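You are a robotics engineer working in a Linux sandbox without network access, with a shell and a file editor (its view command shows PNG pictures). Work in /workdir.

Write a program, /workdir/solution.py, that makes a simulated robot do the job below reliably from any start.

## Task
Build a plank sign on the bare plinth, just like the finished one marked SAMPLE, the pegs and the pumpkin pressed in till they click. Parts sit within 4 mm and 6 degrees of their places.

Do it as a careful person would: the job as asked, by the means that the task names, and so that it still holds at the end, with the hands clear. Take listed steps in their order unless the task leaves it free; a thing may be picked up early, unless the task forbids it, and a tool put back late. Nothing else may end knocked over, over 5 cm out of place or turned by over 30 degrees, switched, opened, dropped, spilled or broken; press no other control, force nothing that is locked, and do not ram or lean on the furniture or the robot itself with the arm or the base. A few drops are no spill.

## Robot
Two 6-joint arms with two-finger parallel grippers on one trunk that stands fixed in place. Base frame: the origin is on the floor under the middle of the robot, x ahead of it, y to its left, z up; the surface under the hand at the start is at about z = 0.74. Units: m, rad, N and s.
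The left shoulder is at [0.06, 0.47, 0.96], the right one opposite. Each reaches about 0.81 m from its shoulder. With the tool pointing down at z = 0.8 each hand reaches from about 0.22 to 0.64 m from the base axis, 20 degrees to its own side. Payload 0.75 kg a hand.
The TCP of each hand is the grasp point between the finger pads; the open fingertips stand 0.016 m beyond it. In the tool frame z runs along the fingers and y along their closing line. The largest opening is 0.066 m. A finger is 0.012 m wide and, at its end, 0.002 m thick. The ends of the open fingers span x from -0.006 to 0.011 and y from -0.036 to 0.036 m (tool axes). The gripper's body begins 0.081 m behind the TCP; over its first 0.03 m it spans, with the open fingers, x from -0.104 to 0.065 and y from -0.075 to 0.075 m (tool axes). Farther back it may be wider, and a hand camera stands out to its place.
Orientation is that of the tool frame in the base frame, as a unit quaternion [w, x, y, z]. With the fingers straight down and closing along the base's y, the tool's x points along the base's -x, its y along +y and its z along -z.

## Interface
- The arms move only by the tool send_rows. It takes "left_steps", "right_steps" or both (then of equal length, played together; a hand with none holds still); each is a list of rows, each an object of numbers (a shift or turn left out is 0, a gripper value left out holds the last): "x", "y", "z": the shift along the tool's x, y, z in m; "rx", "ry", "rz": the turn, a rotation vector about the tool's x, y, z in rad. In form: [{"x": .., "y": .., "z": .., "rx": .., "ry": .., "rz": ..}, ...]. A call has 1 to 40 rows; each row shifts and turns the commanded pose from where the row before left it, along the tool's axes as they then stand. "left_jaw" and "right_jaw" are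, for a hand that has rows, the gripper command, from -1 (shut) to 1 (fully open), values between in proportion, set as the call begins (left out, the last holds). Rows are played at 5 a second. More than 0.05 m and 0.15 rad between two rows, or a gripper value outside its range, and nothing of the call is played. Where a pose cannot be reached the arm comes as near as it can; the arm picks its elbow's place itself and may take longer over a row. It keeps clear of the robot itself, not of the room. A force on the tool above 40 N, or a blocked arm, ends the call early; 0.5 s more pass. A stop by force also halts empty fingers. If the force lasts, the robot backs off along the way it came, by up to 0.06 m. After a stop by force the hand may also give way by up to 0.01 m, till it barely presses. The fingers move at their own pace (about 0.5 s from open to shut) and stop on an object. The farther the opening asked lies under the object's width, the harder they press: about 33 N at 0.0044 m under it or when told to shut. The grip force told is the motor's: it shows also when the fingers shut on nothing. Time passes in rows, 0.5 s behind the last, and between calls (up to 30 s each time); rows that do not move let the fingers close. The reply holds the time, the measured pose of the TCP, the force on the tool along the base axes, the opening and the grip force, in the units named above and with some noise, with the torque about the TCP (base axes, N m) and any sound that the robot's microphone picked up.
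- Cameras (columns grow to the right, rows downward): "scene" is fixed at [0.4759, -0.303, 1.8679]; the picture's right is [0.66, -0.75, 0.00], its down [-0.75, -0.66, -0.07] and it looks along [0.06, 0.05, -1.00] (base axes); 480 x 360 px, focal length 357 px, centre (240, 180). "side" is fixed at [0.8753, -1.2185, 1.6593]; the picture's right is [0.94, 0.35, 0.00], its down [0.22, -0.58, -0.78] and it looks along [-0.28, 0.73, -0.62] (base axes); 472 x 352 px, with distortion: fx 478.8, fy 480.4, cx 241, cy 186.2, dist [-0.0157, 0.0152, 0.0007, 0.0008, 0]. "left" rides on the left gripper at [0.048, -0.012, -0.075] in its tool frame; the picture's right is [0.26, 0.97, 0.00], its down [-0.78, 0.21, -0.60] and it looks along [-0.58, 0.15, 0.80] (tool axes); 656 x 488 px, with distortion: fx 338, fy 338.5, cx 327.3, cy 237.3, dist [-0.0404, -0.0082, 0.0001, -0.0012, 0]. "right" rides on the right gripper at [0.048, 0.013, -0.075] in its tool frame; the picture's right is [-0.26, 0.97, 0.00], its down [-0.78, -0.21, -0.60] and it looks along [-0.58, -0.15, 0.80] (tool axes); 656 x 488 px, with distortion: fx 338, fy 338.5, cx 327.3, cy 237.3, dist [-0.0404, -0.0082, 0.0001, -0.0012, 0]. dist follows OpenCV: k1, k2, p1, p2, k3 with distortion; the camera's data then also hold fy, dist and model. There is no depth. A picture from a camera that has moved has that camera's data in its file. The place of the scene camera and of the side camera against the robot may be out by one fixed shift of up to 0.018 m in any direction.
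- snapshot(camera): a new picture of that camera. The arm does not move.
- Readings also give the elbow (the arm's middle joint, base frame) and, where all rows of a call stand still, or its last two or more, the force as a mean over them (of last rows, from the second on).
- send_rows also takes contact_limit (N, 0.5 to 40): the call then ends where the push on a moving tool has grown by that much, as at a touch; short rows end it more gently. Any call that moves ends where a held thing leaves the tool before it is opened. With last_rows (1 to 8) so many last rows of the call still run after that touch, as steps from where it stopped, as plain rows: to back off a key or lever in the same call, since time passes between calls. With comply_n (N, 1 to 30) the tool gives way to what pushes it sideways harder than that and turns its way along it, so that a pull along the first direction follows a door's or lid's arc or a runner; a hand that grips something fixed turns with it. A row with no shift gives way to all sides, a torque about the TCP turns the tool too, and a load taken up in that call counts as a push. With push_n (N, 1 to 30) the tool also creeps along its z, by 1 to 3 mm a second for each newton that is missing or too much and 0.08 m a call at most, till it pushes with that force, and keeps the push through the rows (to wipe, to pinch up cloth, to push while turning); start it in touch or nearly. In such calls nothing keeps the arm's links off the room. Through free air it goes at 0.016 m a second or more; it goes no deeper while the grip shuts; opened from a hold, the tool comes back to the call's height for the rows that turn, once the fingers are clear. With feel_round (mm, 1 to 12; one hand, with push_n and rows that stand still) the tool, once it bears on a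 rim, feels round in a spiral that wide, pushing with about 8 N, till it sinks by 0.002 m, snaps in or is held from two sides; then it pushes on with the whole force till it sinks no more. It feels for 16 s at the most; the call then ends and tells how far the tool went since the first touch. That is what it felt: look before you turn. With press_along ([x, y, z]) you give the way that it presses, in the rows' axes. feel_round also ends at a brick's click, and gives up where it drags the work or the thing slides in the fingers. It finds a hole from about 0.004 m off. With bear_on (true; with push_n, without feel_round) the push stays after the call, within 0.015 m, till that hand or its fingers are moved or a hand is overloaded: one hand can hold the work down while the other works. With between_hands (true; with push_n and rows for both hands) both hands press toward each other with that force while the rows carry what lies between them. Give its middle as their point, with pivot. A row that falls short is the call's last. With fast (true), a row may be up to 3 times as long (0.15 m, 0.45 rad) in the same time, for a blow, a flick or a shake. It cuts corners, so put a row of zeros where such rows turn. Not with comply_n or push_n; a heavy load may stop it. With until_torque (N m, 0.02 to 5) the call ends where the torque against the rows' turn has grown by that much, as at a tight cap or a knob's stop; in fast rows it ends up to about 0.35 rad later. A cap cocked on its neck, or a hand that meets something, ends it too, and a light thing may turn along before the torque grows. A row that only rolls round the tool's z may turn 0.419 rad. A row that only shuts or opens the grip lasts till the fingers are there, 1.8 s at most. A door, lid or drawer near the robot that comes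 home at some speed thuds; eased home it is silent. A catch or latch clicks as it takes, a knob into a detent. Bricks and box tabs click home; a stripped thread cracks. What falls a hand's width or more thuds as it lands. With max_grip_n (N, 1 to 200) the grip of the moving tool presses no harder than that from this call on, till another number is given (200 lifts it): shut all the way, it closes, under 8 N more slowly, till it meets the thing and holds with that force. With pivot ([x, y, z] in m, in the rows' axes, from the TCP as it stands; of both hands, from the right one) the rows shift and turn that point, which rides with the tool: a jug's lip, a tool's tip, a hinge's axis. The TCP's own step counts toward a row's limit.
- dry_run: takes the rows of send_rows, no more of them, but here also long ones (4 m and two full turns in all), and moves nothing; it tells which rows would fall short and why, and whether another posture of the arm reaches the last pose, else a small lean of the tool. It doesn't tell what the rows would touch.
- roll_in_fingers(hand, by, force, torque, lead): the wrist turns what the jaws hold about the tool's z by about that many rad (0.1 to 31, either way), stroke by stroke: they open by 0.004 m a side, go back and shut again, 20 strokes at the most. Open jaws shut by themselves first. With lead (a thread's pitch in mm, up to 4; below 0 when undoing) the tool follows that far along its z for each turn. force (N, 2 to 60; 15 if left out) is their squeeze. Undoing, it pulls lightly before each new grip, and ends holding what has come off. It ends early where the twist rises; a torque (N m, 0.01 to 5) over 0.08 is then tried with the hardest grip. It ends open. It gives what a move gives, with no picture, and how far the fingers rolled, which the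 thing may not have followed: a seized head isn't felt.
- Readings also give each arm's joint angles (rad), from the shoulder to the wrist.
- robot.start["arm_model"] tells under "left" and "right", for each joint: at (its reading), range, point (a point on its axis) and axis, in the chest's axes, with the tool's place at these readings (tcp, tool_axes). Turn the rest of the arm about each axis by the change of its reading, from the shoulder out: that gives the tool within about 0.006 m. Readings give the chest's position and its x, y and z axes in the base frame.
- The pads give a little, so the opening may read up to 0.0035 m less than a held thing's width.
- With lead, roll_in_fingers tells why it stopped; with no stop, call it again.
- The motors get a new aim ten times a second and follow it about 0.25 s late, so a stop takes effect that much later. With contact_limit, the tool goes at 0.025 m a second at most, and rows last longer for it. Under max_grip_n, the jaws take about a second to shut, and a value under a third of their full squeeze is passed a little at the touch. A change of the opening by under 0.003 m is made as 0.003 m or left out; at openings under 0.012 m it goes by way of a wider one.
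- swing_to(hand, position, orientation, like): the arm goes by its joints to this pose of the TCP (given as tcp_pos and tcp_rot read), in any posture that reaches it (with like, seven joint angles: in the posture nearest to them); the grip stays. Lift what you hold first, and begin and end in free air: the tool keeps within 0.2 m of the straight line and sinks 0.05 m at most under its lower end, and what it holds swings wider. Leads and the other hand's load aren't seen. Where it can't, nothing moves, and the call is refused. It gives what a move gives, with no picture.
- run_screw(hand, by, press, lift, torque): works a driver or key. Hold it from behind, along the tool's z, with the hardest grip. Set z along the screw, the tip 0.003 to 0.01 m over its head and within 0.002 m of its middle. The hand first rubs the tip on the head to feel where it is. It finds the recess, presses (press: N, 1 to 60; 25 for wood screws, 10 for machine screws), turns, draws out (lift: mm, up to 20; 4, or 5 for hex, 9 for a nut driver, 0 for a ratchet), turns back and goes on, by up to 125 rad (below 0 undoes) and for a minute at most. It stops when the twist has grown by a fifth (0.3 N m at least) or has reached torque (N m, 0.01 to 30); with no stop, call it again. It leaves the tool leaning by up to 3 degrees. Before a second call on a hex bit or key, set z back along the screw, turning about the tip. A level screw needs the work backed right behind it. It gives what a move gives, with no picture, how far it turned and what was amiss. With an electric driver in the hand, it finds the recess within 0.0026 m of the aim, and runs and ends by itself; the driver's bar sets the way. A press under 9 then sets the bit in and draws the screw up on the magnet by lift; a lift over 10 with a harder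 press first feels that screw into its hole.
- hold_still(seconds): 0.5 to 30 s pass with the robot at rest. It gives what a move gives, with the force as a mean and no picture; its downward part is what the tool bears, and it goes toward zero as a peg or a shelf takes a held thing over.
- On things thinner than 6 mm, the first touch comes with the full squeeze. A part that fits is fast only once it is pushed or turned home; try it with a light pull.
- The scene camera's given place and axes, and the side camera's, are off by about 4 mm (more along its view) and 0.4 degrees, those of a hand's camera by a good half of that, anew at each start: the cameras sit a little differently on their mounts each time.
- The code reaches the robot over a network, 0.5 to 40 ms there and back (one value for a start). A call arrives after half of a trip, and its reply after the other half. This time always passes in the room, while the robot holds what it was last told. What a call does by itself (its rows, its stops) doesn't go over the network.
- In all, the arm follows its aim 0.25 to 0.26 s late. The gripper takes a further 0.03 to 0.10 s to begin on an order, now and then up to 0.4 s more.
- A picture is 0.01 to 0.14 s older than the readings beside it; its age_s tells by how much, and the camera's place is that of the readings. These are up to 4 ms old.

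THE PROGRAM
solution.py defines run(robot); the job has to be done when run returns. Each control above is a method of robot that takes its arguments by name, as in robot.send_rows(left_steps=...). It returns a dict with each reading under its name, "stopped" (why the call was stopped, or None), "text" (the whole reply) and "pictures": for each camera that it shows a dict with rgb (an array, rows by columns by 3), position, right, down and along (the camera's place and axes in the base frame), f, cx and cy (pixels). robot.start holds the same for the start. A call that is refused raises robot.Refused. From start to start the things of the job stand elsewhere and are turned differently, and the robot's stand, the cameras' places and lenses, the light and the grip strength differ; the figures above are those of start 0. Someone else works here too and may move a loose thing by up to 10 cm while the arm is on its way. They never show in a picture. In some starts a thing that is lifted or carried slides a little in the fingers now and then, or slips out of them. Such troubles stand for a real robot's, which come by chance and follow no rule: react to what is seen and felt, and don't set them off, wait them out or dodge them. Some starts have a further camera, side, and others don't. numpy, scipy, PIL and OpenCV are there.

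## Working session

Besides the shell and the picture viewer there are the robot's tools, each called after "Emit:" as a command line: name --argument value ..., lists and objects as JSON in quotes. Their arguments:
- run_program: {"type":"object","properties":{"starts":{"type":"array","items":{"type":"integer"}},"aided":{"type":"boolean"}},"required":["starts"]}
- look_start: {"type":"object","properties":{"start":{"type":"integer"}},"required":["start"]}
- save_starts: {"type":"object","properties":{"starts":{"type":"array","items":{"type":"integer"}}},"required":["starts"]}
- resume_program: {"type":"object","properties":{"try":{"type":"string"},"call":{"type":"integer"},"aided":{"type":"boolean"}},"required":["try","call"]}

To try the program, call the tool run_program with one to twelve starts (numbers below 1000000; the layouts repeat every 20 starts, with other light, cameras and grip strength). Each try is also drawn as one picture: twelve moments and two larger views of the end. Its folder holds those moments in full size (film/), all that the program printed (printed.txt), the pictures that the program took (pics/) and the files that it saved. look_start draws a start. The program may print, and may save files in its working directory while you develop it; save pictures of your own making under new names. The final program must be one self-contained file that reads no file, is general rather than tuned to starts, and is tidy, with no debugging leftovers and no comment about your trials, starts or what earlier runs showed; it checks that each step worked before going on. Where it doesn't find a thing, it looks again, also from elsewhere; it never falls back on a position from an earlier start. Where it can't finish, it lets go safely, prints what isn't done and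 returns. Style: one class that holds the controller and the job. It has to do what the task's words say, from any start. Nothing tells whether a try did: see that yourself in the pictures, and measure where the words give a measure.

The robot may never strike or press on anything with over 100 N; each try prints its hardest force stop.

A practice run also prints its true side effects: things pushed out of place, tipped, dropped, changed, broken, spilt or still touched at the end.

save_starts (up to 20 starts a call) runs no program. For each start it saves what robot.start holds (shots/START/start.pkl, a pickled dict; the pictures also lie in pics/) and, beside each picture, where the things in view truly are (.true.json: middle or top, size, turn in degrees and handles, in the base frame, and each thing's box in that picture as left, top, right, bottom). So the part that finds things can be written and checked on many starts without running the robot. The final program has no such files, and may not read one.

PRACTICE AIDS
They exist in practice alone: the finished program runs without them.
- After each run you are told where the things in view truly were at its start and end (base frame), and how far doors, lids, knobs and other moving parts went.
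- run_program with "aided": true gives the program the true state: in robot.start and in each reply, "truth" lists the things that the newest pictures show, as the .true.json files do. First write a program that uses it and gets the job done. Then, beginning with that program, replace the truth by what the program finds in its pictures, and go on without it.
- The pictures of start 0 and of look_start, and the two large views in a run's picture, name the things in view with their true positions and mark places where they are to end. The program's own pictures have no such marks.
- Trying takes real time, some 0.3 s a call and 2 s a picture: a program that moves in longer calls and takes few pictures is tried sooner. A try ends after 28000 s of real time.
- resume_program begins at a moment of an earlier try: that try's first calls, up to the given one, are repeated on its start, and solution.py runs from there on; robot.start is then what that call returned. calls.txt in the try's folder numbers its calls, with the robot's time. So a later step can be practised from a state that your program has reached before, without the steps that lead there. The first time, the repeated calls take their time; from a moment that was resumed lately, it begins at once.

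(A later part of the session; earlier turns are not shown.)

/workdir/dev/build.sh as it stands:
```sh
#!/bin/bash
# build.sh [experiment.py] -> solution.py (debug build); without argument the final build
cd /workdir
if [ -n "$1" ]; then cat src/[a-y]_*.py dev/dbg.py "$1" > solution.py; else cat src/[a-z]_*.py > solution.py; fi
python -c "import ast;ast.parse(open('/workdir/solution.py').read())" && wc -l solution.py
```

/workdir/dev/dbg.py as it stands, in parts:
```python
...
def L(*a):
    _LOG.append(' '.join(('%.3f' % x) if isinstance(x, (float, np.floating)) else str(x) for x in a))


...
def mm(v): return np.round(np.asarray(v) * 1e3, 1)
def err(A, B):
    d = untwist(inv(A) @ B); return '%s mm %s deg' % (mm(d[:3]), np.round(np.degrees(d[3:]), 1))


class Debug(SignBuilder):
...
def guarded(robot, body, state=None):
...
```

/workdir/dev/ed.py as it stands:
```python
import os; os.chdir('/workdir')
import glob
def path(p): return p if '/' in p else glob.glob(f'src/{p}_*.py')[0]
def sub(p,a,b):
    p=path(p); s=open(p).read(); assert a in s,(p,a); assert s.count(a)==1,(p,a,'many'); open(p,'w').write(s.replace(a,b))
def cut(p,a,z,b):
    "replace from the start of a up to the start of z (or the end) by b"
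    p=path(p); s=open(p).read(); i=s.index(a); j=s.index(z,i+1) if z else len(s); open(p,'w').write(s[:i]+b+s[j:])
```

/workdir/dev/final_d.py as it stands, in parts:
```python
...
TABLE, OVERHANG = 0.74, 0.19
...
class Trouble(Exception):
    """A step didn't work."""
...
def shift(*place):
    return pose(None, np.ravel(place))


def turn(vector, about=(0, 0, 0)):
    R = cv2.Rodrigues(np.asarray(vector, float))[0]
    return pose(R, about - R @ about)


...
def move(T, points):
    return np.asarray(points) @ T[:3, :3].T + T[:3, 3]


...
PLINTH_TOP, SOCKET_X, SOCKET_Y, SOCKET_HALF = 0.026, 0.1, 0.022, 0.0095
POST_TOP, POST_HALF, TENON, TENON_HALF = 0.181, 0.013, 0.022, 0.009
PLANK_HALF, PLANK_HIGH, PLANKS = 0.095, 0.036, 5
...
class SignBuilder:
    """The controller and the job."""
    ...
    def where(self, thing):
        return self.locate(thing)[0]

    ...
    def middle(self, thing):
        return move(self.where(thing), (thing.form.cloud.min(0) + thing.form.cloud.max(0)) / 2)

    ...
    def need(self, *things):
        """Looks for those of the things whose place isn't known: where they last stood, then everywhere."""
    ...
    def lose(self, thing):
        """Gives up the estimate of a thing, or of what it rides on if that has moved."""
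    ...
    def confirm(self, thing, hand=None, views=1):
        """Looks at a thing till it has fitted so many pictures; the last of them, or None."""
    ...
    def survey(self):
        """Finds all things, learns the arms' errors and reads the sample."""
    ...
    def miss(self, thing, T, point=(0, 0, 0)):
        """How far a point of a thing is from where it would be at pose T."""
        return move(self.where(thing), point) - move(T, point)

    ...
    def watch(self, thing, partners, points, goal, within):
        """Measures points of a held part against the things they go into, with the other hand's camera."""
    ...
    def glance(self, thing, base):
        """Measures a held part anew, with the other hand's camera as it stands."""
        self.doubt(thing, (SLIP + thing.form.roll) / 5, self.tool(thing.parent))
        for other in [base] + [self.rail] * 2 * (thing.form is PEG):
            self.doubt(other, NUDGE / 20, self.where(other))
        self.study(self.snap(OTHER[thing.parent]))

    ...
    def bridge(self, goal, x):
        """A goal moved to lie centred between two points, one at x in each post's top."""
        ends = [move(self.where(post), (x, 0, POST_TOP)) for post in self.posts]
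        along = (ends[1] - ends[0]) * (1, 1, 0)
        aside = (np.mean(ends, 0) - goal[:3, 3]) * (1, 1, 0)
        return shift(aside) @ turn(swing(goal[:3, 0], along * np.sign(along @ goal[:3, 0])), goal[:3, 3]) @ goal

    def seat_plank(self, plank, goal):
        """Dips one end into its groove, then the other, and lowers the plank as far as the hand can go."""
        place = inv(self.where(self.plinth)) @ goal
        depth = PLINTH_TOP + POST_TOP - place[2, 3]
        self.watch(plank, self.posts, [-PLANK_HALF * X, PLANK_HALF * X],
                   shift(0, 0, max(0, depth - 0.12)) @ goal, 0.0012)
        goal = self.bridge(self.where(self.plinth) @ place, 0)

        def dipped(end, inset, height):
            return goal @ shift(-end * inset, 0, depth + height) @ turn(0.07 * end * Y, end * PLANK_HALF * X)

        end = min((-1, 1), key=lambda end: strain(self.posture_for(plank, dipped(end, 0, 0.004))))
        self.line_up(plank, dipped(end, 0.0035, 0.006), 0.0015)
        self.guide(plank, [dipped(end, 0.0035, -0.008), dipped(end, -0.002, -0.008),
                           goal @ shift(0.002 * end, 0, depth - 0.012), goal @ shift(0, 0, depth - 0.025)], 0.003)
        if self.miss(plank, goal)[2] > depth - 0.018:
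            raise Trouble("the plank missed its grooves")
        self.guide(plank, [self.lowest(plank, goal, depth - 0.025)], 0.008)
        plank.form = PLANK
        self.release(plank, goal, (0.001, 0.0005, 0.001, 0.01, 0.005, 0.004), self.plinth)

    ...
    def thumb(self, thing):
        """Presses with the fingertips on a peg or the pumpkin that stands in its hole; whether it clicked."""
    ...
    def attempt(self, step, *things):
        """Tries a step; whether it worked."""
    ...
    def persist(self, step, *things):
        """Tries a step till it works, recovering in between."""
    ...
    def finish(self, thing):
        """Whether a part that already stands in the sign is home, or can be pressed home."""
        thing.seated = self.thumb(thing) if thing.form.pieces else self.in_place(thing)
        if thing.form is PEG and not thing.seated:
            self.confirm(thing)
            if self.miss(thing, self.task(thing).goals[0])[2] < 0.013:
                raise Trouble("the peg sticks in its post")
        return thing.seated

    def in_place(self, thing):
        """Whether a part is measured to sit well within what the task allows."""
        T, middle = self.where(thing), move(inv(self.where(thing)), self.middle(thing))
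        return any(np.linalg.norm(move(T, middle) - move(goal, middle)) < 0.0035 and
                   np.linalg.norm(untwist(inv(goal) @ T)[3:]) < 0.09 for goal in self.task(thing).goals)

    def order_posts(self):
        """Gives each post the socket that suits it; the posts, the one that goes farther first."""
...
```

View /workdir/runs/077_start343/pics/234_right.png

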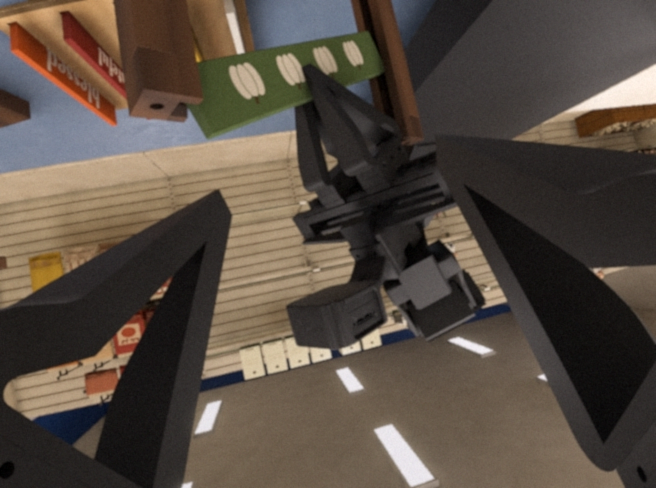

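```bash
cd /workdir && awk '/def fit\(/{p=1} /def tint_of/{p=0} p' src/e_seeing.py | head -120; grep -n "    def " src/e_seeing.py
```

```text
    def fit(self, view, things, search=True):
        """Updates the estimate by one picture; for each thing, its points and the share that fit.

        The share is low for a thing whose sides fit but whose ends don't.
        """
        before, marks = self.memory(), self.outline(view, things)
        if marks is None or len(marks.pixels) < 8:
            return np.zeros(len(things), int), np.zeros(len(things))
        identity = np.eye(len(self.cov))
        change = self.snap_to_edges(view, marks) if search else np.zeros(len(identity))
        for reach in (5, 3, 2):
            self.recall(before, change)
            marks = self.outline(view, things) or marks
            offsets, power = find_edges(view.rgb, marks.pixels, marks.normals, reach + 1)
            offsets = offsets + (marks.across @ change)[:, None]
            scale, each = (reach / 3 + marks.slop)[:, None], np.arange(len(power))
            for _ in range(4):
                miss = offsets - (marks.across @ change)[:, None]
                nearness = 1 / (1 + (miss / scale) ** 2)
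                chosen = each, (np.sqrt(power) * nearness).argmax(1)
                told = weighed(marks, marks.weight * (power[chosen] > 0) * nearness[chosen] ** 2)
                gain = told @ marks.across @ self.cov
                change = self.cov @ np.linalg.solve(identity + gain, told @ offsets[chosen])
        self.recall(before, change)
        self.cov -= self.cov @ np.linalg.solve(identity + gain, gain)
        self.cov = (self.cov + self.cov.T) / 2
        fitting = (power[chosen] > 0) & (np.abs(miss[chosen]) < 0.9 + 1.2 * marks.slop)
        count, fitted, whole, ends, met = (np.bincount(marks.owner, weights, len(things)) for weights in (
            None, fitting / (0.5 + marks.slop), 1 / (0.5 + marks.slop), marks.end, marks.end & fitting))
        return count, np.minimum(fitted / np.maximum(whole, 1e-9), 0.45 + (met + 1) / (ends + 1))

3:    def snap(self, camera):
6:    def view_of(self, camera, picture):
14:    def outline(self, view, things, spacing=5):
53:    def snap_to_edges(self, view, marks):
68:            def score(guesses):
78:    def edge_strength(view, blur):
86:    def fit(self, view, things, search=True):
117:    def tint_of(self, view):
130:    def shown(self, view, points):
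136:    def tints_at(self, view, points):
140:    def free_spots(self, view, pitch):
144:    def stain(self, view, colour):
154:    def candidates(self, view, parts, spots, count, twist_apart=0.7):
159:        def score(guesses):
185:    def family(self, thing):
188:    def find(self, view, thing):
219:    def try_fit(self, view, things, spread=None, enough=GOOD_FIT):
231:    def painted(self, view, plank):
241:    def fit_tipped(self, view, plank):
256:    def study(self, view):
295:    def resting_poses(self, view, thing, spots):
301:    def triangulate(self, views, thing, spots):
303:        def matches(points, body, blur=1):
321:    def cover(self, views, thing, poses):
329:            def score(guesses):
337:    def fit_part(self, views, thing, spots):
359:    def colour_match(self, view, thing):
369:    def groove_votes(self, view, post):
381:    def rename(self, thing, symmetry):
```

```bash
cd /workdir && sed -n 219,294p src/e_seeing.py; grep -h "guide" runs/070_start26[0-3]/log.txt | head -0; awk '/> mount plank/{c++} c==1' runs/070_start263/log.txt | head -24 | cut -c1-150
```

```text
    def try_fit(self, view, things, spread=None, enough=GOOD_FIT):
        """Keeps a fit only if it is good: True, False, or None if too little is in sight."""
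        before = self.memory()
        if spread is not None:
            T, parent = self.where(things[0]), things[0].parent
            self.doubt(things[0], spread, self.tool(parent) if parent in HANDS else T if parent else shift(T[:3, 3]))
        count, share = self.fit(view, things)
        if count.sum() >= 14 and count @ share / count.sum() > enough:
            return True
        self.recall(before)
        return False if count.sum() >= 25 else None

    def painted(self, view, plank):
        """Whether a plank's top shows its own colour rather than the rack's."""
        top = np.linspace(-0.09 * X, 0.09 * X, 40) + (PLANK_HIGH + 0.001) * Z
        seen = self.tints_at(view, move(self.where(plank), top))
        if plank.colour is None or not len(seen):
            return True
        own, rack = (np.linalg.norm((seen - colour)[:, :2], axis=1)
                     for colour in (np.multiply(0.85, plank.colour), TAN))
        return np.mean(own < rack) > 0.5

    def fit_tipped(self, view, plank):
        """Fits a racked plank, upright or tipped either way in its slot; the answer is that of try_fit."""
        before, tried, misfits = self.memory(), [], 0
        for lean in (0, TIPPED, -TIPPED):
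            plank.value = plank.home[1] @ turn(lean * X, 0.004 * Z)
            self.doubt(plank, LEAN, self.where(plank))
            (count,), (share,) = self.fit(view, [plank])
            if count >= 14 and share > FAIR_FIT and self.painted(view, plank):
                tried.append((share, self.memory()))
            misfits += count >= 25
            self.recall(before)
        if tried:
            self.recall(max(tried, key=lambda option: option[0])[1])
        return bool(tried) if tried or misfits == 3 else None

    def study(self, view):
        """Updates the estimate by a picture and notes, for each thing in sight, whether it fits."""
        apart = [thing for thing in self.present() if thing.form.pieces or thing.parent in HANDS]
        rigid = self.present(but=apart + [self.sample])
        before = self.memory()
        count, share = self.fit(view, rigid)
        strays = []
        for thing, points, part in zip(rigid, count, share):
            thing.fits = True if points >= 14 and part > GOOD_FIT else None
            members = [among(other, self.family(thing)) for other in rigid]
            if points and part < GOOD_FIT or count[members] @ share[members] < GOOD_FIT * count[members].sum():
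                strays.append(thing)
        if strays:
            self.recall(before)
            good = [thing for thing in rigid if not among(thing, strays) and not among(thing.parent, strays)]
            if not self.try_fit(view, good):
                for thing in good:
                    thing.fits = None
        for thing in sorted(strays, key=lambda stray: stray.parent is not None):
            if thing.parent is None:
                family = [other for other in rigid if among(other, self.family(thing))]
                enough = 0.55 if thing is self.plank_rack else GOOD_FIT
                thing.fits = self.try_fit(view, family, NUDGE) or self.try_fit(view, [thing], NUDGE, enough)
            elif thing.parent.fits is False:
                thing.fits = False
            elif thing.parent is self.plank_rack:
                thing.fits = self.try_fit(view, [thing]) or self.fit_tipped(view, thing)
            else:
                thing.fits = (self.try_fit(view, [thing]) or self.try_fit(view, [thing], PLAY)
                              or self.try_fit(view, [thing], enough=FAIR_FIT))
        for thing in apart:
            thing.fits = None if thing.parent == view.camera else self.try_fit(view, [thing])
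            if thing.fits is False and thing.parent in HANDS:
                thing.fits = (self.try_fit(view, [thing], SLIDE + 2 * thing.form.roll)
                              or self.try_fit(view, [thing], enough=FAIR_FIT))
            elif thing.fits is False:
                thing.fits = self.try_fit(view, [thing], PLAY if thing.seated else TUMBLE / 2)
        return view

> mount plank @167 t=453
> pick @167 t=453
  hold left cost 1.7 at [ 0.  0. 26.] z [ 0.5   0.   -0.87] y [0. 1. 0.] skew 0
  see 170 left d 0.4mm 0.0deg ok: 10 bad: []
  settle 174 tries 2 left 1.4
  settle 176 tries 2 left 1.5
  shut 177 w 6.8 grip 33.800
  guide 180 f 0 miss [-2.5 -1.8  2.1] rot [ 0.   0.1 -0.1] F [-3  9 -4] lead [ 4  6 -3  0 -5  1] w 6.8
  see 183 right d 0.2mm 0.0deg ok: 8 bad: []
  watch 183 in hand [-0.6  0.1  0. ] mm [0.1 0.2 0.3] deg scatter [0.7, 0.9]
  settle 187 tries 4 left 1.1
  see 188 right d 0.2mm 0.0deg ok: 8 bad: []
  guide 189 f 0 miss [0.2 0.2 0.9] rot [ 0.  -0.   0.1] F [-2  4 -2] lead [ 0  0  3  0 -3  0] w 6.8
  guide 190 f 0 miss [ 1.  -0.4  2.2] rot [ 0.  -0.3 -0.1] F [  4 -12   2] lead [ 0  1  5 -1 -1 -2] w 6.8
> release plank plinth @190 t=512
   HEARD 191 thud
  see 193 right d 0.0mm 0.0deg ok: 7 bad: []
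  see 196 right d 0.5mm 0.1deg ok: 9 bad: []
  est plank True [0.5 0.3 0. ] mm [ 0.1  0.1 -0.3] deg
  true green plank [ 1. 23. 44.] -1 0
```

```bash
cd /workdir/dev && cat > e_.py <<'E'
from ed import *
sub('i', '''        depth = PLINTH_TOP + POST_TOP - place[2, 3]
        self.watch(plank, self.posts, [-PLANK_HALF * X, PLANK_HALF * X],
                   shift(0, 0, max(0, depth - 0.12)) @ goal, 0.0012)
''', '''        depth, corners = PLINTH_TOP + POST_TOP - place[2, 3], [-PLANK_HALF * X, PLANK_HALF * X]
        low = shift(0, 0, max(0, depth - 0.12)) @ goal
        self.watch(plank, self.posts, corners, low, 0.0012)
''')
sub('i', '''        if self.miss(plank, goal)[2] > depth - 0.018:
            raise Trouble("the plank missed its grooves")
''', '''        self.glance(plank, self.plinth)
        if not plank.fits:
            self.watch(plank, self.posts, corners, low, 0.002)
        if self.miss(plank, goal, corners)[:, 2].max() > depth - 0.013:
            raise Trouble("the plank missed a groove")
''')
sub('i', '''        """Dips one end into its groove, then the other, and lowers the plank as far as the hand can go."""''',
'''        """Dips one end into its groove, then the other, and lowers the plank as far as the hand can go.

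        An end that lands on a post's top turns the plank in the fingers, which only a picture tells.
        """''')
sub('j', '''        thing.seated = self.thumb(thing) if thing.form.pieces else self.in_place(thing)
''', '''        if not thing.form.pieces and not self.confirm(thing):
            self.lose(thing)
        thing.seated = self.thumb(thing) if thing.form.pieces else self.in_place(thing)
''')
E
python3 e_.py; cat > x15.py <<'E'

FILM = False
def _bridge(self, goal, x):
    G = SignBuilder.bridge(self, goal, x)
    held = [a.held for a in self.arms.values() if a.held]
    if held and held[0].name == 'plank' and not getattr(held[0], 'provoked', False):
        k = [p is held[0] for p in self.planks].index(True); held[0].provoked = True
        end = (1, -1, 1)[k % 3]
        L('  PROVOKE', k, end)
        return G @ turn((0.045, -0.045, -0.03)[k % 3] * Z, end * PLANK_HALF * X)
    return G
Debug.bridge = _bridge
def _glance(self, thing, base):
    before = self.where(thing); SignBuilder.glance(self, thing, base)
    if thing.name == 'plank':
        T = self.robot.truth; T = T.get('things', []) if isinstance(T, dict) else T
        t = min([t for t in T if 'plank' in t['name'] and 'rack' not in t['name']] or [None], key=lambda t: t and np.linalg.norm(self.middle(thing) - t['centre']))
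        L('  glance', self.robot.n, thing.fits, err(before, self.where(thing)), 'ends', mm(move(self.where(thing), [-PLANK_HALF * X, PLANK_HALF * X])[:, 2] - TABLE - PLINTH_TOP - POST_TOP), 'true', t and (t['centre'][2], t['tilt']))
Debug.glance = _glance
def body(b):
    b.survey()
    b.attempt(b.persist, b.draw_rack)
    b.attempt(b.persist, b.draw_near)
    b.attempt(b.persist, b.draw_rack)
    b.need(b.plinth)
    for thing in b.order_posts() + b.planks[:3]:
        b.persist(b.mount, thing)
    print('done')
def run(robot):
    guarded(robot, body)
E
cd ..; bash dev/build.sh dev/x15.py
```

```text
2712 solution.py
```

Emit:
run_program --starts '[283,281,286,289]' --aided true

```text
start 283: the program ran to its end; ended at 462 s after 165 calls; force stops 0; side effects: ps plank is still touched; picture: runs/078_start283/film.png
truly, at the start (base frame, m): bare sign plinth middle [0.693, -0.223, 0.753], turned -130.0 degrees; grooved post middle [0.435, -0.421, 0.856], turned -157.0 degrees; grooved post middle [0.47, -0.504, 0.856], turned -67.0 degrees; green plank middle [0.503, 0.124, 0.764], turned -85.0 degrees; orange plank middle [0.606, 0.133, 0.764], turned -85.0 degrees; white plank middle [0.399, 0.115, 0.764], turned -85.0 degrees; red plank middle [0.554, 0.128, 0.764], turned -85.0 degrees; yellow plank middle [0.451, 0.12, 0.764], turned -85.0 degrees; sign cap rail middle [0.498, -0.184, 0.748], turned -95.0 degrees; cream pumpkin peg middle [0.366, -0.045, 0.754], turned 124.0 degrees; cream pumpkin peg middle [0.588, -0.448, 0.754], turned -8.0 degrees; orange wooden pumpkin middle [0.416, -0.266, 0.762], turned -62.0 degrees; plank rack middle [0.503, 0.124, 0.746], turned -85.0 degrees; post and peg rack middle [0.406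, -0.482, 0.758], turned -67.0 degrees
truly, at the end (base frame, m): bare sign plinth middle [0.351, -0.101, 0.753], turned -32.0 degrees; grooved post middle [0.277, -0.029, 0.846], turned -32.0 degrees; grooved post middle [0.447, -0.135, 0.846], turned 149.0 degrees; green plank middle [0.36, -0.087, 0.981], turned -30.0 degrees; orange plank middle [0.606, 0.133, 0.764], turned -85.0 degrees; white plank middle [0.399, 0.115, 0.764], turned -85.0 degrees; red plank middle [0.554, 0.128, 0.764], turned -85.0 degrees; yellow plank middle [0.451, 0.12, 0.764], turned -85.0 degrees; sign cap rail middle [0.501, -0.655, 0.748], turned 30.0 degrees; cream pumpkin peg middle [0.278, -0.263, 0.754], turned -126.0 degrees; cream pumpkin peg middle [0.588, -0.448, 0.754], turned -8.0 degrees; orange wooden pumpkin middle [0.416, -0.266, 0.762], turned -62.0 degrees; plank rack middle [0.503, 0.124, 0.746], turned -85.0 degrees; post and peg rack middle [0.406, -0.482, 0.758], turned -67.0 degrees
<run_path>.Trouble: there is no place to lay the plank down
['164:the plank missed a groove', '165:there is no place to lay the plank down', '165:there is no place to lay the plank down', '165:there is no place to lay the plank down', '165:there is no place to lay the plank down', '165:there is no place to lay the plank down', '165:there is no place to lay the plank down']
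calls 165 sim 462 real 579 cpu 75

start 281: the program ran to its end; ended at 792 s after 288 calls; force stops 0; side effects: none; picture: runs/078_start281/film.png
truly, at the start (base frame, m): bare sign plinth middle [0.584, -0.041, 0.753], turned -1.0 degrees; grooved post middle [0.421, -0.238, 0.856], turned -172.0 degrees; grooved post middle [0.434, -0.327, 0.856], turned -82.0 degrees; green plank middle [0.475, 0.261, 0.764], turned -88.0 degrees; orange plank middle [0.579, 0.265, 0.764], turned -88.0 degrees; white plank middle [0.371, 0.256, 0.764], turned -88.0 degrees; red plank middle [0.527, 0.263, 0.764], turned -88.0 degrees; yellow plank middle [0.423, 0.259, 0.764], turned -88.0 degrees; sign cap rail middle [0.364, 0.004, 0.748], turned -72.0 degrees; cream pumpkin peg middle [0.539, -0.467, 0.754], turned -149.0 degrees; cream pumpkin peg middle [0.305, -0.369, 0.774], turned 99.0 degrees; orange wooden pumpkin middle [0.271, -0.313, 0.762], turned -38.0 degrees; post and peg rack middle [0.378, -0.289, 0.758], turned -82.0 degrees; plank rack middle [0.475, 0.261, 0.746], turned -88.0 degrees
truly, at the end (base frame, m): bare sign plinth middle [0.351, 0.012, 0.753], turned 0.0 degrees; grooved post middle [0.251, 0.036, 0.846], turned 0.0 degrees; grooved post middle [0.451, 0.033, 0.846], turned 180.0 degrees; green plank middle [0.351, 0.034, 0.784], turned -1.0 degrees; orange plank middle [0.351, 0.034, 0.82], turned -1.0 degrees; white plank middle [0.351, 0.034, 0.856], turned -1.0 degrees; red plank middle [0.526, 0.263, 0.764], turned -88.0 degrees; yellow plank middle [0.422, 0.259, 0.764], turned -88.0 degrees; sign cap rail middle [0.478, 0.476, 0.748], turned 0.0 degrees; cream pumpkin peg middle [0.539, -0.467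, 0.754], turned -149.0 degrees; cream pumpkin peg middle [0.305, -0.369, 0.774], turned 99.0 degrees; orange wooden pumpkin middle [0.271, -0.313, 0.762], turned -38.0 degrees; plank rack middle [0.474, 0.261, 0.746], turned -88.0 degrees; post and peg rack middle [0.378, -0.289, 0.758], turned -82.0 degrees
done
['184:the plank missed a groove', '233:the plank missed a groove', "240:the plank can't be set in the way it is held"]
calls 288 sim 792 real 1006 cpu 104

start 286: the program ran to its end; ended at 672 s after 232 calls; force stops 0; side effects: none; picture: runs/078_start286/film.png
truly, at the start (base frame, m): bare sign plinth middle [0.58, -0.11, 0.753], turned 60.0 degrees; grooved post middle [0.485, -0.361, 0.856], turned -179.0 degrees; grooved post middle [0.487, -0.451, 0.856], turned -89.0 degrees; green plank middle [0.502, 0.213, 0.764], turned -86.0 degrees; orange plank middle [0.606, 0.219, 0.764], turned -86.0 degrees; white plank middle [0.398, 0.206, 0.764], turned -86.0 degrees; red plank middle [0.554, 0.216, 0.764], turned -86.0 degrees; yellow plank middle [0.45, 0.209, 0.764], turned -86.0 degrees; sign cap rail middle [0.32, -0.057, 0.748], turned -123.0 degrees; cream pumpkin peg middle [0.327, -0.254, 0.754], turned 148.0 degrees; cream pumpkin peg middle [0.653, -0.416, 0.754], turned -168.0 degrees; orange wooden pumpkin middle [0.329, -0.537, 0.762], turned -127.0 degrees; post and peg rack middle [0.436, -0.407, 0.758], turned -89.0 degrees; plank rack middle [0.502, 0.213, 0.746], turned -86.0 degrees
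truly, at the end (base frame, m): bare sign plinth middle [0.271, 0.036, 0.753], turned 88.0 degrees; grooved post middle [0.252, 0.136, 0.846], turned -92.0 degrees; grooved post middle [0.245, -0.064, 0.846], turned 88.0 degrees; green plank middle [0.249, 0.037, 0.784], turned 88.0 degrees; orange plank middle [0.249, 0.036, 0.82], turned 88.0 degrees; white plank middle [0.248, 0.035, 0.856], turned 88.0 degrees; red plank middle [0.554, 0.216, 0.764], turned -86.0 degrees; yellow plank middle [0.45, 0.209, 0.764], turned -86.0 degrees; sign cap rail middle [0.532, -0.626, 0.748], turned -180.0 degrees; cream pumpkin peg middle [0.327, -0.254, 0.754], turned 148.0 degrees; cream pumpkin peg middle [0.653, -0.416, 0.754], turned -168.0 degrees; orange wooden pumpkin middle [0.329, -0.537, 0.762], turned -127.0 degrees; plank rack middle [0.502, 0.213, 0.746], turned -86.0 degrees
done
['146:the plank missed a groove', '181:the plank missed a groove', '216:the plank missed a groove']
calls 232 sim 672 real 877 cpu 103

start 289: the program ran to its end; ended at 415 s after 119 calls; force stops 0; side effects: none; picture: runs/078_start289/film.png
truly, at the start (base frame, m): bare sign plinth middle [0.627, -0.101, 0.753], turned 91.0 degrees; grooved post middle [0.617, -0.313, 0.856], turned 178.0 degrees; grooved post middle [0.614, -0.403, 0.856], turned -92.0 degrees; green plank middle [0.539, 0.232, 0.764], turned -76.0 degrees; orange plank middle [0.64, 0.258, 0.764], turned -76.0 degrees; white plank middle [0.439, 0.207, 0.764], turned -76.0 degrees; red plank middle [0.59, 0.245, 0.764], turned -76.0 degrees; yellow plank middle [0.489, 0.22, 0.764], turned -76.0 degrees; sign cap rail middle [0.295, -0.19, 0.748], turned 74.0 degrees; cream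 pumpkin peg middle [0.389, -0.153, 0.754], turned -166.0 degrees; cream pumpkin peg middle [0.5, -0.458, 0.774], turned -56.0 degrees; orange wooden pumpkin middle [0.5, -0.207, 0.762], turned 48.0 degrees; post and peg rack middle [0.565, -0.356, 0.758], turned -92.0 degrees
truly, at the end (base frame, m): bare sign plinth middle [0.372, -0.091, 0.764], turned -73.0 degrees; grooved post middle [0.617, -0.313, 0.856], turned 178.0 degrees; grooved post middle [0.614, -0.403, 0.856], turned -92.0 degrees; green plank middle [0.539, 0.232, 0.764], turned -76.0 degrees; orange plank middle [0.64, 0.258, 0.764], turned -76.0 degrees; white plank middle [0.439, 0.207, 0.764], turned -76.0 degrees; red plank middle [0.59, 0.245, 0.764], turned -76.0 degrees; yellow plank middle [0.489, 0.22, 0.764], turned -76.0 degrees; sign cap rail middle [0.294, -0.19, 0.748], turned 75.0 degrees; cream pumpkin peg middle [0.336, -0.192, 0.752], turned 118.0 degrees; cream pumpkin peg middle [0.5, -0.458, 0.774], turned -56.0 degrees; orange wooden pumpkin middle [0.499, -0.211, 0.761], turned 76.0 degrees; post and peg rack middle [0.565, -0.356, 0.758], turned -92.0 degrees; plank rack middle [0.539, 0.232, 0.746], turned -76.0 degrees
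<run_path>.Trouble: the plinth is not where it should be
['63:the plinth is not where it should be', '71:the plinth is not where it should be', '79:the plinth is not where it should be', '87:the plinth is not where it should be', '95:the plinth is not where it should be', '103:the plinth is not where it should be', '111:the plinth is not where it should be']
calls 119 sim 415 real 458 cpu 69
```

```bash
cd /workdir && cp dev/final_d.py solution.py; for d in runs/078*; do echo == $d; grep "PROVOKE\|glance\|!!\|true .*plank\|> release plank\|watch" $d/log.txt | awk '/PROVOKE/{p=1} p' | cut -c1-150; done
```

```text
== runs/078_start281
  PROVOKE 0 1
  glance 180 True [ 0.3 -0.1 -0. ] mm [ 0.1 -0.1 -0.1] deg ends [ 8.3 22.1] true (0.98, 4)
  glance 182 False [ 0. -0. -0.] mm [ 0. -0. -0.] deg ends [-25. -25.] true (0.94, 17)
  watch 184 in hand [-6.6  0.2  1.2] mm [ 0.2 16.7  0.3] deg scatter [1.2, 0.7]
!! 184 the plank missed a groove @ mount>mount>seat_plank
  watch 190 in hand [ 0.3 -0.1  0.7] mm [-0.1 -0.  -0.2] deg scatter [1.1, 0.5]
  glance 194 True [-0.2  0.1 -0.5] mm [ 0.2 -0.1 -0.2] deg ends [ 7.2 20.7] true (0.979, 4)
  glance 196 True [ 0.3 -0.1 -0.3] mm [ 0.3 -0.2 -0. ] deg ends [-24.2 -24.1] true (0.941, 0)
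> release plank plinth @197 t=559
  true green plank [ 1. 22. 44.] 0 0
  watch 221 in hand [-0.3 -0.1  0.4] mm [ 0.1 -0.  -0.2] deg scatter [1.0, 0.5]
  PROVOKE 1 -1
  glance 226 True [-0.7 -0.  -0.1] mm [ 0.  -0.2 -0.1] deg ends [ 5.2 18.8] true (0.976, 4)
  glance 228 False [-0. -0. -0.] mm [-0.  0. -0.] deg ends [-26.4 -26.6] true (0.938, 18)
  watch 233 in hand [6.4 0.  1.3] mm [  0.2 -17.7   0.2] deg scatter [1.0, 0.7]
!! 233 the plank missed a groove @ mount>mount>seat_plank
> release plank @238 t=674
!! 240 the plank can't be set in the way it is held @ mount>mount
  watch 255 in hand [-0.5  0.  -2.4] mm [ 0.1 -0.2 -0.2] deg scatter [0.9, 0.5]
  glance 257 True [-0.2  0.1  0.1] mm [ 0.1  0.1 -0. ] deg ends [ 7.4 19.3] true (0.978, 4)
  glance 259 True [ 0.  -0.  -0.2] mm [ 0.1 -0.  -0. ] deg ends [-21.9 -20.3] true (0.944, 1)
> release plank plinth @260 t=729
  true orange plank [ 0. 22. 80.] -1 0
  watch 275 in hand [-0.1 -0.2  1.6] mm [-0.2 -0.  -0.1] deg scatter [0.9, 0.5]
  PROVOKE 2 1
  glance 280 True [-0.1  0.  -0.5] mm [ 0.   0.1 -0.1] deg ends [ 6.9 20.2] true (0.978, 4)
  glance 282 False [-0.1 -0.   0. ] mm [-0.  0. -0.] deg ends [-19.3 -17.8] true (0.946, 1)
  watch 284 in hand [ 0.2 -0.2  0.2] mm [ 0.2 -0.2  0.2] deg scatter [0.6, 0.7]
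> release plank plinth @285 t=788
  true white plank [  0.  22. 116.] -1 0
== runs/078_start283
  PROVOKE 0 1
  glance 162 True [-0.2  0.3  0.1] mm [0.1 0.1 0.1] deg ends [ 6.4 18.1] true (0.977, 4)
  glance 164 True [-21.6   0.5   6.1] mm [ 0.2 16.9  0.1] deg ends [  7.7 -47.2] true (0.94, 16)
!! 164 the plank missed a groove @ mount>mount>seat_plank
!! 165 there is no place to lay the plank down @ mount>mount>empty_hands>lay_down
!! 165 there is no place to lay the plank down @ mount>mount>empty_hands>lay_down
!! 165 there is no place to lay the plank down @ mount>mount>empty_hands>lay_down
!! 165 there is no place to lay the plank down @ mount>mount>empty_hands>lay_down
!! 165 there is no place to lay the plank down @ mount>mount>empty_hands>lay_down
!! 165 there is no place to lay the plank down @ mount>mount>empty_hands>lay_down
== runs/078_start286
  PROVOKE 0 1
  glance 144 True [ 0.   0.1 -0.2] mm [-0.1 -0.1  0.2] deg ends [19.8  7. ] true (0.978, 4)
  glance 146 True [-3.3 -0.   0.7] mm [ 0.1 13.9 -0. ] deg ends [  1.7 -44.8] true (0.943, 15)
!! 146 the plank missed a groove @ mount>mount>seat_plank
  watch 154 in hand [-1.6  0.3  0.3] mm [ 0.2  0.5 -0.6] deg scatter [0.3, 0.3]
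  glance 156 True [ 0.8  0.1 -0.3] mm [ 0.1  0.1 -0. ] deg ends [21.5  7.9] true (0.979, 4)
  glance 158 True [-0.7 -0.1 -0. ] mm [-0.   0.5 -0. ] deg ends [-25.  -27.1] true (0.939, 0)
> release plank plinth @159 t=479
  true green plank [ 0. 22. 44.] 0 0
  watch 177 in hand [-0.9  0.  -1.5] mm [-0.1 -0.5  0.3] deg scatter [1.0, 0.6]
  PROVOKE 1 -1
  glance 179 True [-0.6 -0.1 -0.5] mm [-0.1 -0.1  0.3] deg ends [18.9  6.5] true (0.977, 4)
  glance 181 True [ 6.8 -0.2  0.3] mm [ -0.2 -17.3  -0.1] deg ends [-50.7   5.3] true (0.942, 16)
!! 181 the plank missed a groove @ mount>mount>seat_plank
  watch 188 in hand [2.4 0.4 0.6] mm [ 0.4  0.8 -0.6] deg scatter [0.1, 0.2]
  glance 190 True [ 0.3  0.7 -0.1] mm [ 0.3  0.2 -0.2] deg ends [21.3  7.5] true (0.979, 4)
  glance 192 True [ 0.3  0.2 -0.7] mm [ 0.4 -0.1 -0.1] deg ends [-27.4 -26.1] true (0.938, 0)
> release plank plinth @193 t=563
  true orange plank [-1. 22. 80.] 0 0
  watch 211 in hand [ 0.8 -0.1 -3.2] mm [-0.1 -0.3  0.1] deg scatter [1.0, 0.6]
  PROVOKE 2 1
  glance 214 True [ 0.6 -0.4 -0.3] mm [-0.1 -0.3  0.1] deg ends [19.2  6.9] true (0.978, 4)
  glance 216 True [-0.1 -0.1 -1.3] mm [-0.1 14.8  0.1] deg ends [  0.3 -48.8] true (0.942, 15)
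!! 216 the plank missed a groove @ mount>mount>seat_plank
  watch 224 in hand [-6.   0.5  1.4] mm [ 0.3  0.3 -0.5] deg scatter [0.2, 0.3]
  glance 226 True [ 0.3  0.  -0.5] mm [-0.  -0.1 -0.1] deg ends [19.4  7.1] true (0.978, 4)
  glance 228 True [-0.4 -0.2 -0.1] mm [-0.  0.  0.] deg ends [-26.9 -26.8] true (0.938, 0)
> release plank plinth @229 t=668
  true white plank [ -2.  23. 116.] 0 0
== runs/078_start289
```

```bash
cd /workdir; ls src; wc -l src/*; diff <(cat dev/final_d.py) solution.py && echo same; cat dev/build.sh; cat runs/078_start289/log.txt | head -120
```

```text
a_geometry.py
b_shapes.py
c_pictures.py
d_state.py
e_seeing.py
f_moving.py
g_survey.py
h_planning.py
i_handling.py
j_job.py
z_run.py
   192 src/a_geometry.py
   296 src/b_shapes.py
   156 src/c_pictures.py
   148 src/d_state.py
   386 src/e_seeing.py
   262 src/f_moving.py
   230 src/g_survey.py
   259 src/h_planning.py
   416 src/i_handling.py
   155 src/j_job.py
     4 src/z_run.py
  2504 total
same
#!/bin/bash
# build.sh [experiment.py] -> solution.py (debug build); without argument the final build
cd /workdir
if [ -n "$1" ]; then cat src/[a-y]_*.py dev/dbg.py "$1" > solution.py; else cat src/[a-z]_*.py > solution.py; fi
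python -c "import ast;ast.parse(open('/workdir/solution.py').read())" && wc -l solution.py
> survey @0 t=0
> find plank rack @5 t=10
< find (True, array([0.535, 0.233, 0.74 ]), -76) cpu 3.6
> find sample @5 t=10
< find (True, array([0.88, 0.16, 0.74]), -62) cpu 2.8
> find post rack @5 t=10
< find (True, array([ 0.563, -0.354,  0.74 ]), -92) cpu 1.9
> find plinth @5 t=10
< find (True, array([ 0.625, -0.098,  0.74 ]), 91) cpu 0.8
> find rail @5 t=10
< find (True, array([ 0.293, -0.187,  0.748]), 74) cpu 1.7
  see 5 left d 9.5mm 2.4deg ok: 8 bad: []
  see 5 right d 4.7mm 1.7deg ok: 4 bad: []
  see 7 left d 1.3mm 0.6deg ok: 9 bad: ['post']
  see 9 left d 3.7mm 0.4deg ok: 8 bad: []
  see 11 left d 1.0mm 0.1deg ok: 10 bad: []
  see 13 left d 1.1mm 0.2deg ok: 4 bad: []
> sort_planks @13 t=45
  see 15 left d 0.0mm 0.0deg ok: 0 bad: []
  see 17 left d 0.4mm 0.3deg ok: 11 bad: []
  see 20 right d 5.9mm 0.8deg ok: 11 bad: []
  see 23 right d 1.8mm 0.1deg ok: 6 bad: []
  see 25 right d 1.9mm 0.4deg ok: 9 bad: []
  see 27 right d 0.6mm 0.1deg ok: 11 bad: []
> find_groove post @27 t=96
  see 29 right d 0.3mm 0.1deg ok: 5 bad: []
> find_groove post @29 t=101
  see 31 right d 0.2mm 0.0deg ok: 12 bad: []
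  see 31 scene d 1.4mm 0.1deg ok: 12 bad: []
> search pumpkin @31 t=108
  see 33 right d 0.6mm 0.1deg ok: 5 bad: []
  see 35 right d 0.4mm 0.2deg ok: 9 bad: []
> fit_part pumpkin @35 t=119
< fit_part (True, array([ 0.499, -0.212,  0.763]), array([ 0.655, -0.748,  0.111])) cpu 2.5
> search peg @35 t=119
  see 37 right d 0.7mm 0.1deg ok: 7 bad: []
  see 39 right d 0.6mm 0.1deg ok: 3 bad: []
> fit_part peg @39 t=130
< fit_part (True, array([ 0.386, -0.141,  0.756]), array([-0.101,  0.989,  0.111])) cpu 2.5
> search peg @39 t=130
  see 41 right d 0.9mm 0.1deg ok: 5 bad: []
  see 44 right d 0.5mm 0.1deg ok: 11 bad: []
> fit_part peg @44 t=149
< fit_part (True, array([ 0.498, -0.461,  0.788]), array([ 0.002, -0.079,  0.997])) cpu 2.3
> draw_rack @44 t=149
> draw_near @44 t=149
> drag @44 t=149
  hold right cost 0.0 at [-98.8  40.8  24. ] z [ 0.17  0.   -0.98] y [0. 1. 0.] skew 0
  see 48 right d 1.2mm 0.1deg ok: 6 bad: []
  settle 51 tries 1 left 0.6
  settle 52 tries 1 left 1.3
  push 53 f 3.000 miss [-3.5 -0.7 -7.8] z 756.1
  shut 54 w 18.3 grip 33.100
  push 56 f 2.000 miss [ 7.  -1.5 -0.5] z 755.7
  see 61 right d 0.2mm 0.1deg ok: 3 bad: ['plinth', 'pumpkin', 'peg']
  see 63 right d 0.6mm 0.2deg ok: 6 bad: ['plinth']
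! drag Trouble('the plinth is not where it should be')
! draw_near Trouble('the plinth is not where it should be')
!! 63 the plinth is not where it should be @ draw_near>drag>lose
> recover left @63 t=208
> recover right @63 t=208
> draw_near @63 t=208
> at_home plinth @63 t=208
< at_home False cpu 0.0
> search plinth @65 t=214
> find plinth @65 t=214
< find (True, array([ 0.372, -0.093,  0.74 ]), -73) cpu 0.8
  see 67 right d 0.0mm 0.0deg ok: 1 bad: ['plinth', 'rail']
  see 69 right d 0.2mm 0.2deg ok: 8 bad: ['plinth']
  see 71 right d 0.0mm 0.0deg ok: 1 bad: ['plinth', 'rail']
! draw_near Trouble('the plinth is not where it should be')
!! 71 the plinth is not where it should be @ draw_near>need>lose
> recover left @71 t=234
> recover right @71 t=234
> draw_near @71 t=234
> at_home plinth @71 t=234
< at_home False cpu 0.0
> search plinth @73 t=243
> find plinth @73 t=243
< find (True, array([ 0.371, -0.093,  0.74 ]), -73) cpu 0.8
  see 75 right d 0.4mm 0.2deg ok: 2 bad: ['plinth']
  see 77 right d 0.0mm 0.0deg ok: 1 bad: ['plinth', 'rail']
  see 79 right d 0.4mm 0.1deg ok: 9 bad: ['plinth']
! draw_near Trouble('the plinth is not where it should be')
!! 79 the plinth is not where it should be @ draw_near>need>lose
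> recover left @79 t=263
> recover right @79 t=263
> draw_near @79 t=263
> at_home plinth @79 t=263
< at_home False cpu 0.0
> search plinth @81 t=270
> find plinth @81 t=270
< find (True, array([ 0.371, -0.093,  0.74 ]), -73) cpu 0.8
  see 83 right d 0.0mm 0.0deg ok: 1 bad: ['plinth', 'rail']
  see 85 right d 0.7mm 0.1deg ok: 8 bad: ['plinth']
  see 87 right d 0.4mm 0.1deg ok: 3 bad: ['plinth']
! draw_near Trouble('the plinth is not where it should be')
!! 87 the plinth is not where it should be @ draw_near>need>lose
> recover left @87 t=293
> recover right @87 t=293
> draw_near @87 t=293
> at_home plinth @87 t=293
< at_home False cpu 0.0
> search plinth @89 t=302
> find plinth @89 t=302
< find (True, array([ 0.371, -0.093,  0.74 ]), -73) cpu 1.0
  see 91 right d 0.0mm 0.0deg ok: 1 bad: ['plinth', 'rail']
  see 93 right d 0.3mm 0.2deg ok: 7 bad: ['plinth']
  see 95 right d 0.0mm 0.0deg ok: 1 bad: ['plinth', 'rail']
! draw_near Trouble('the plinth is not where it should be')
!! 95 the plinth is not where it should be @ draw_near>need>lose
> recover left @95 t=326
> recover right @95 t=326
> draw_near @95 t=326
> at_home plinth @95 t=326
< at_home False cpu 0.0
> search plinth @97 t=334
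> find plinth @97 t=334
< find (True, array([ 0.371, -0.093,  0.74 ]), -73) cpu 0.9
  see 99 right d 0.0mm 0.0deg ok: 1 bad: ['plinth', 'rail']
```

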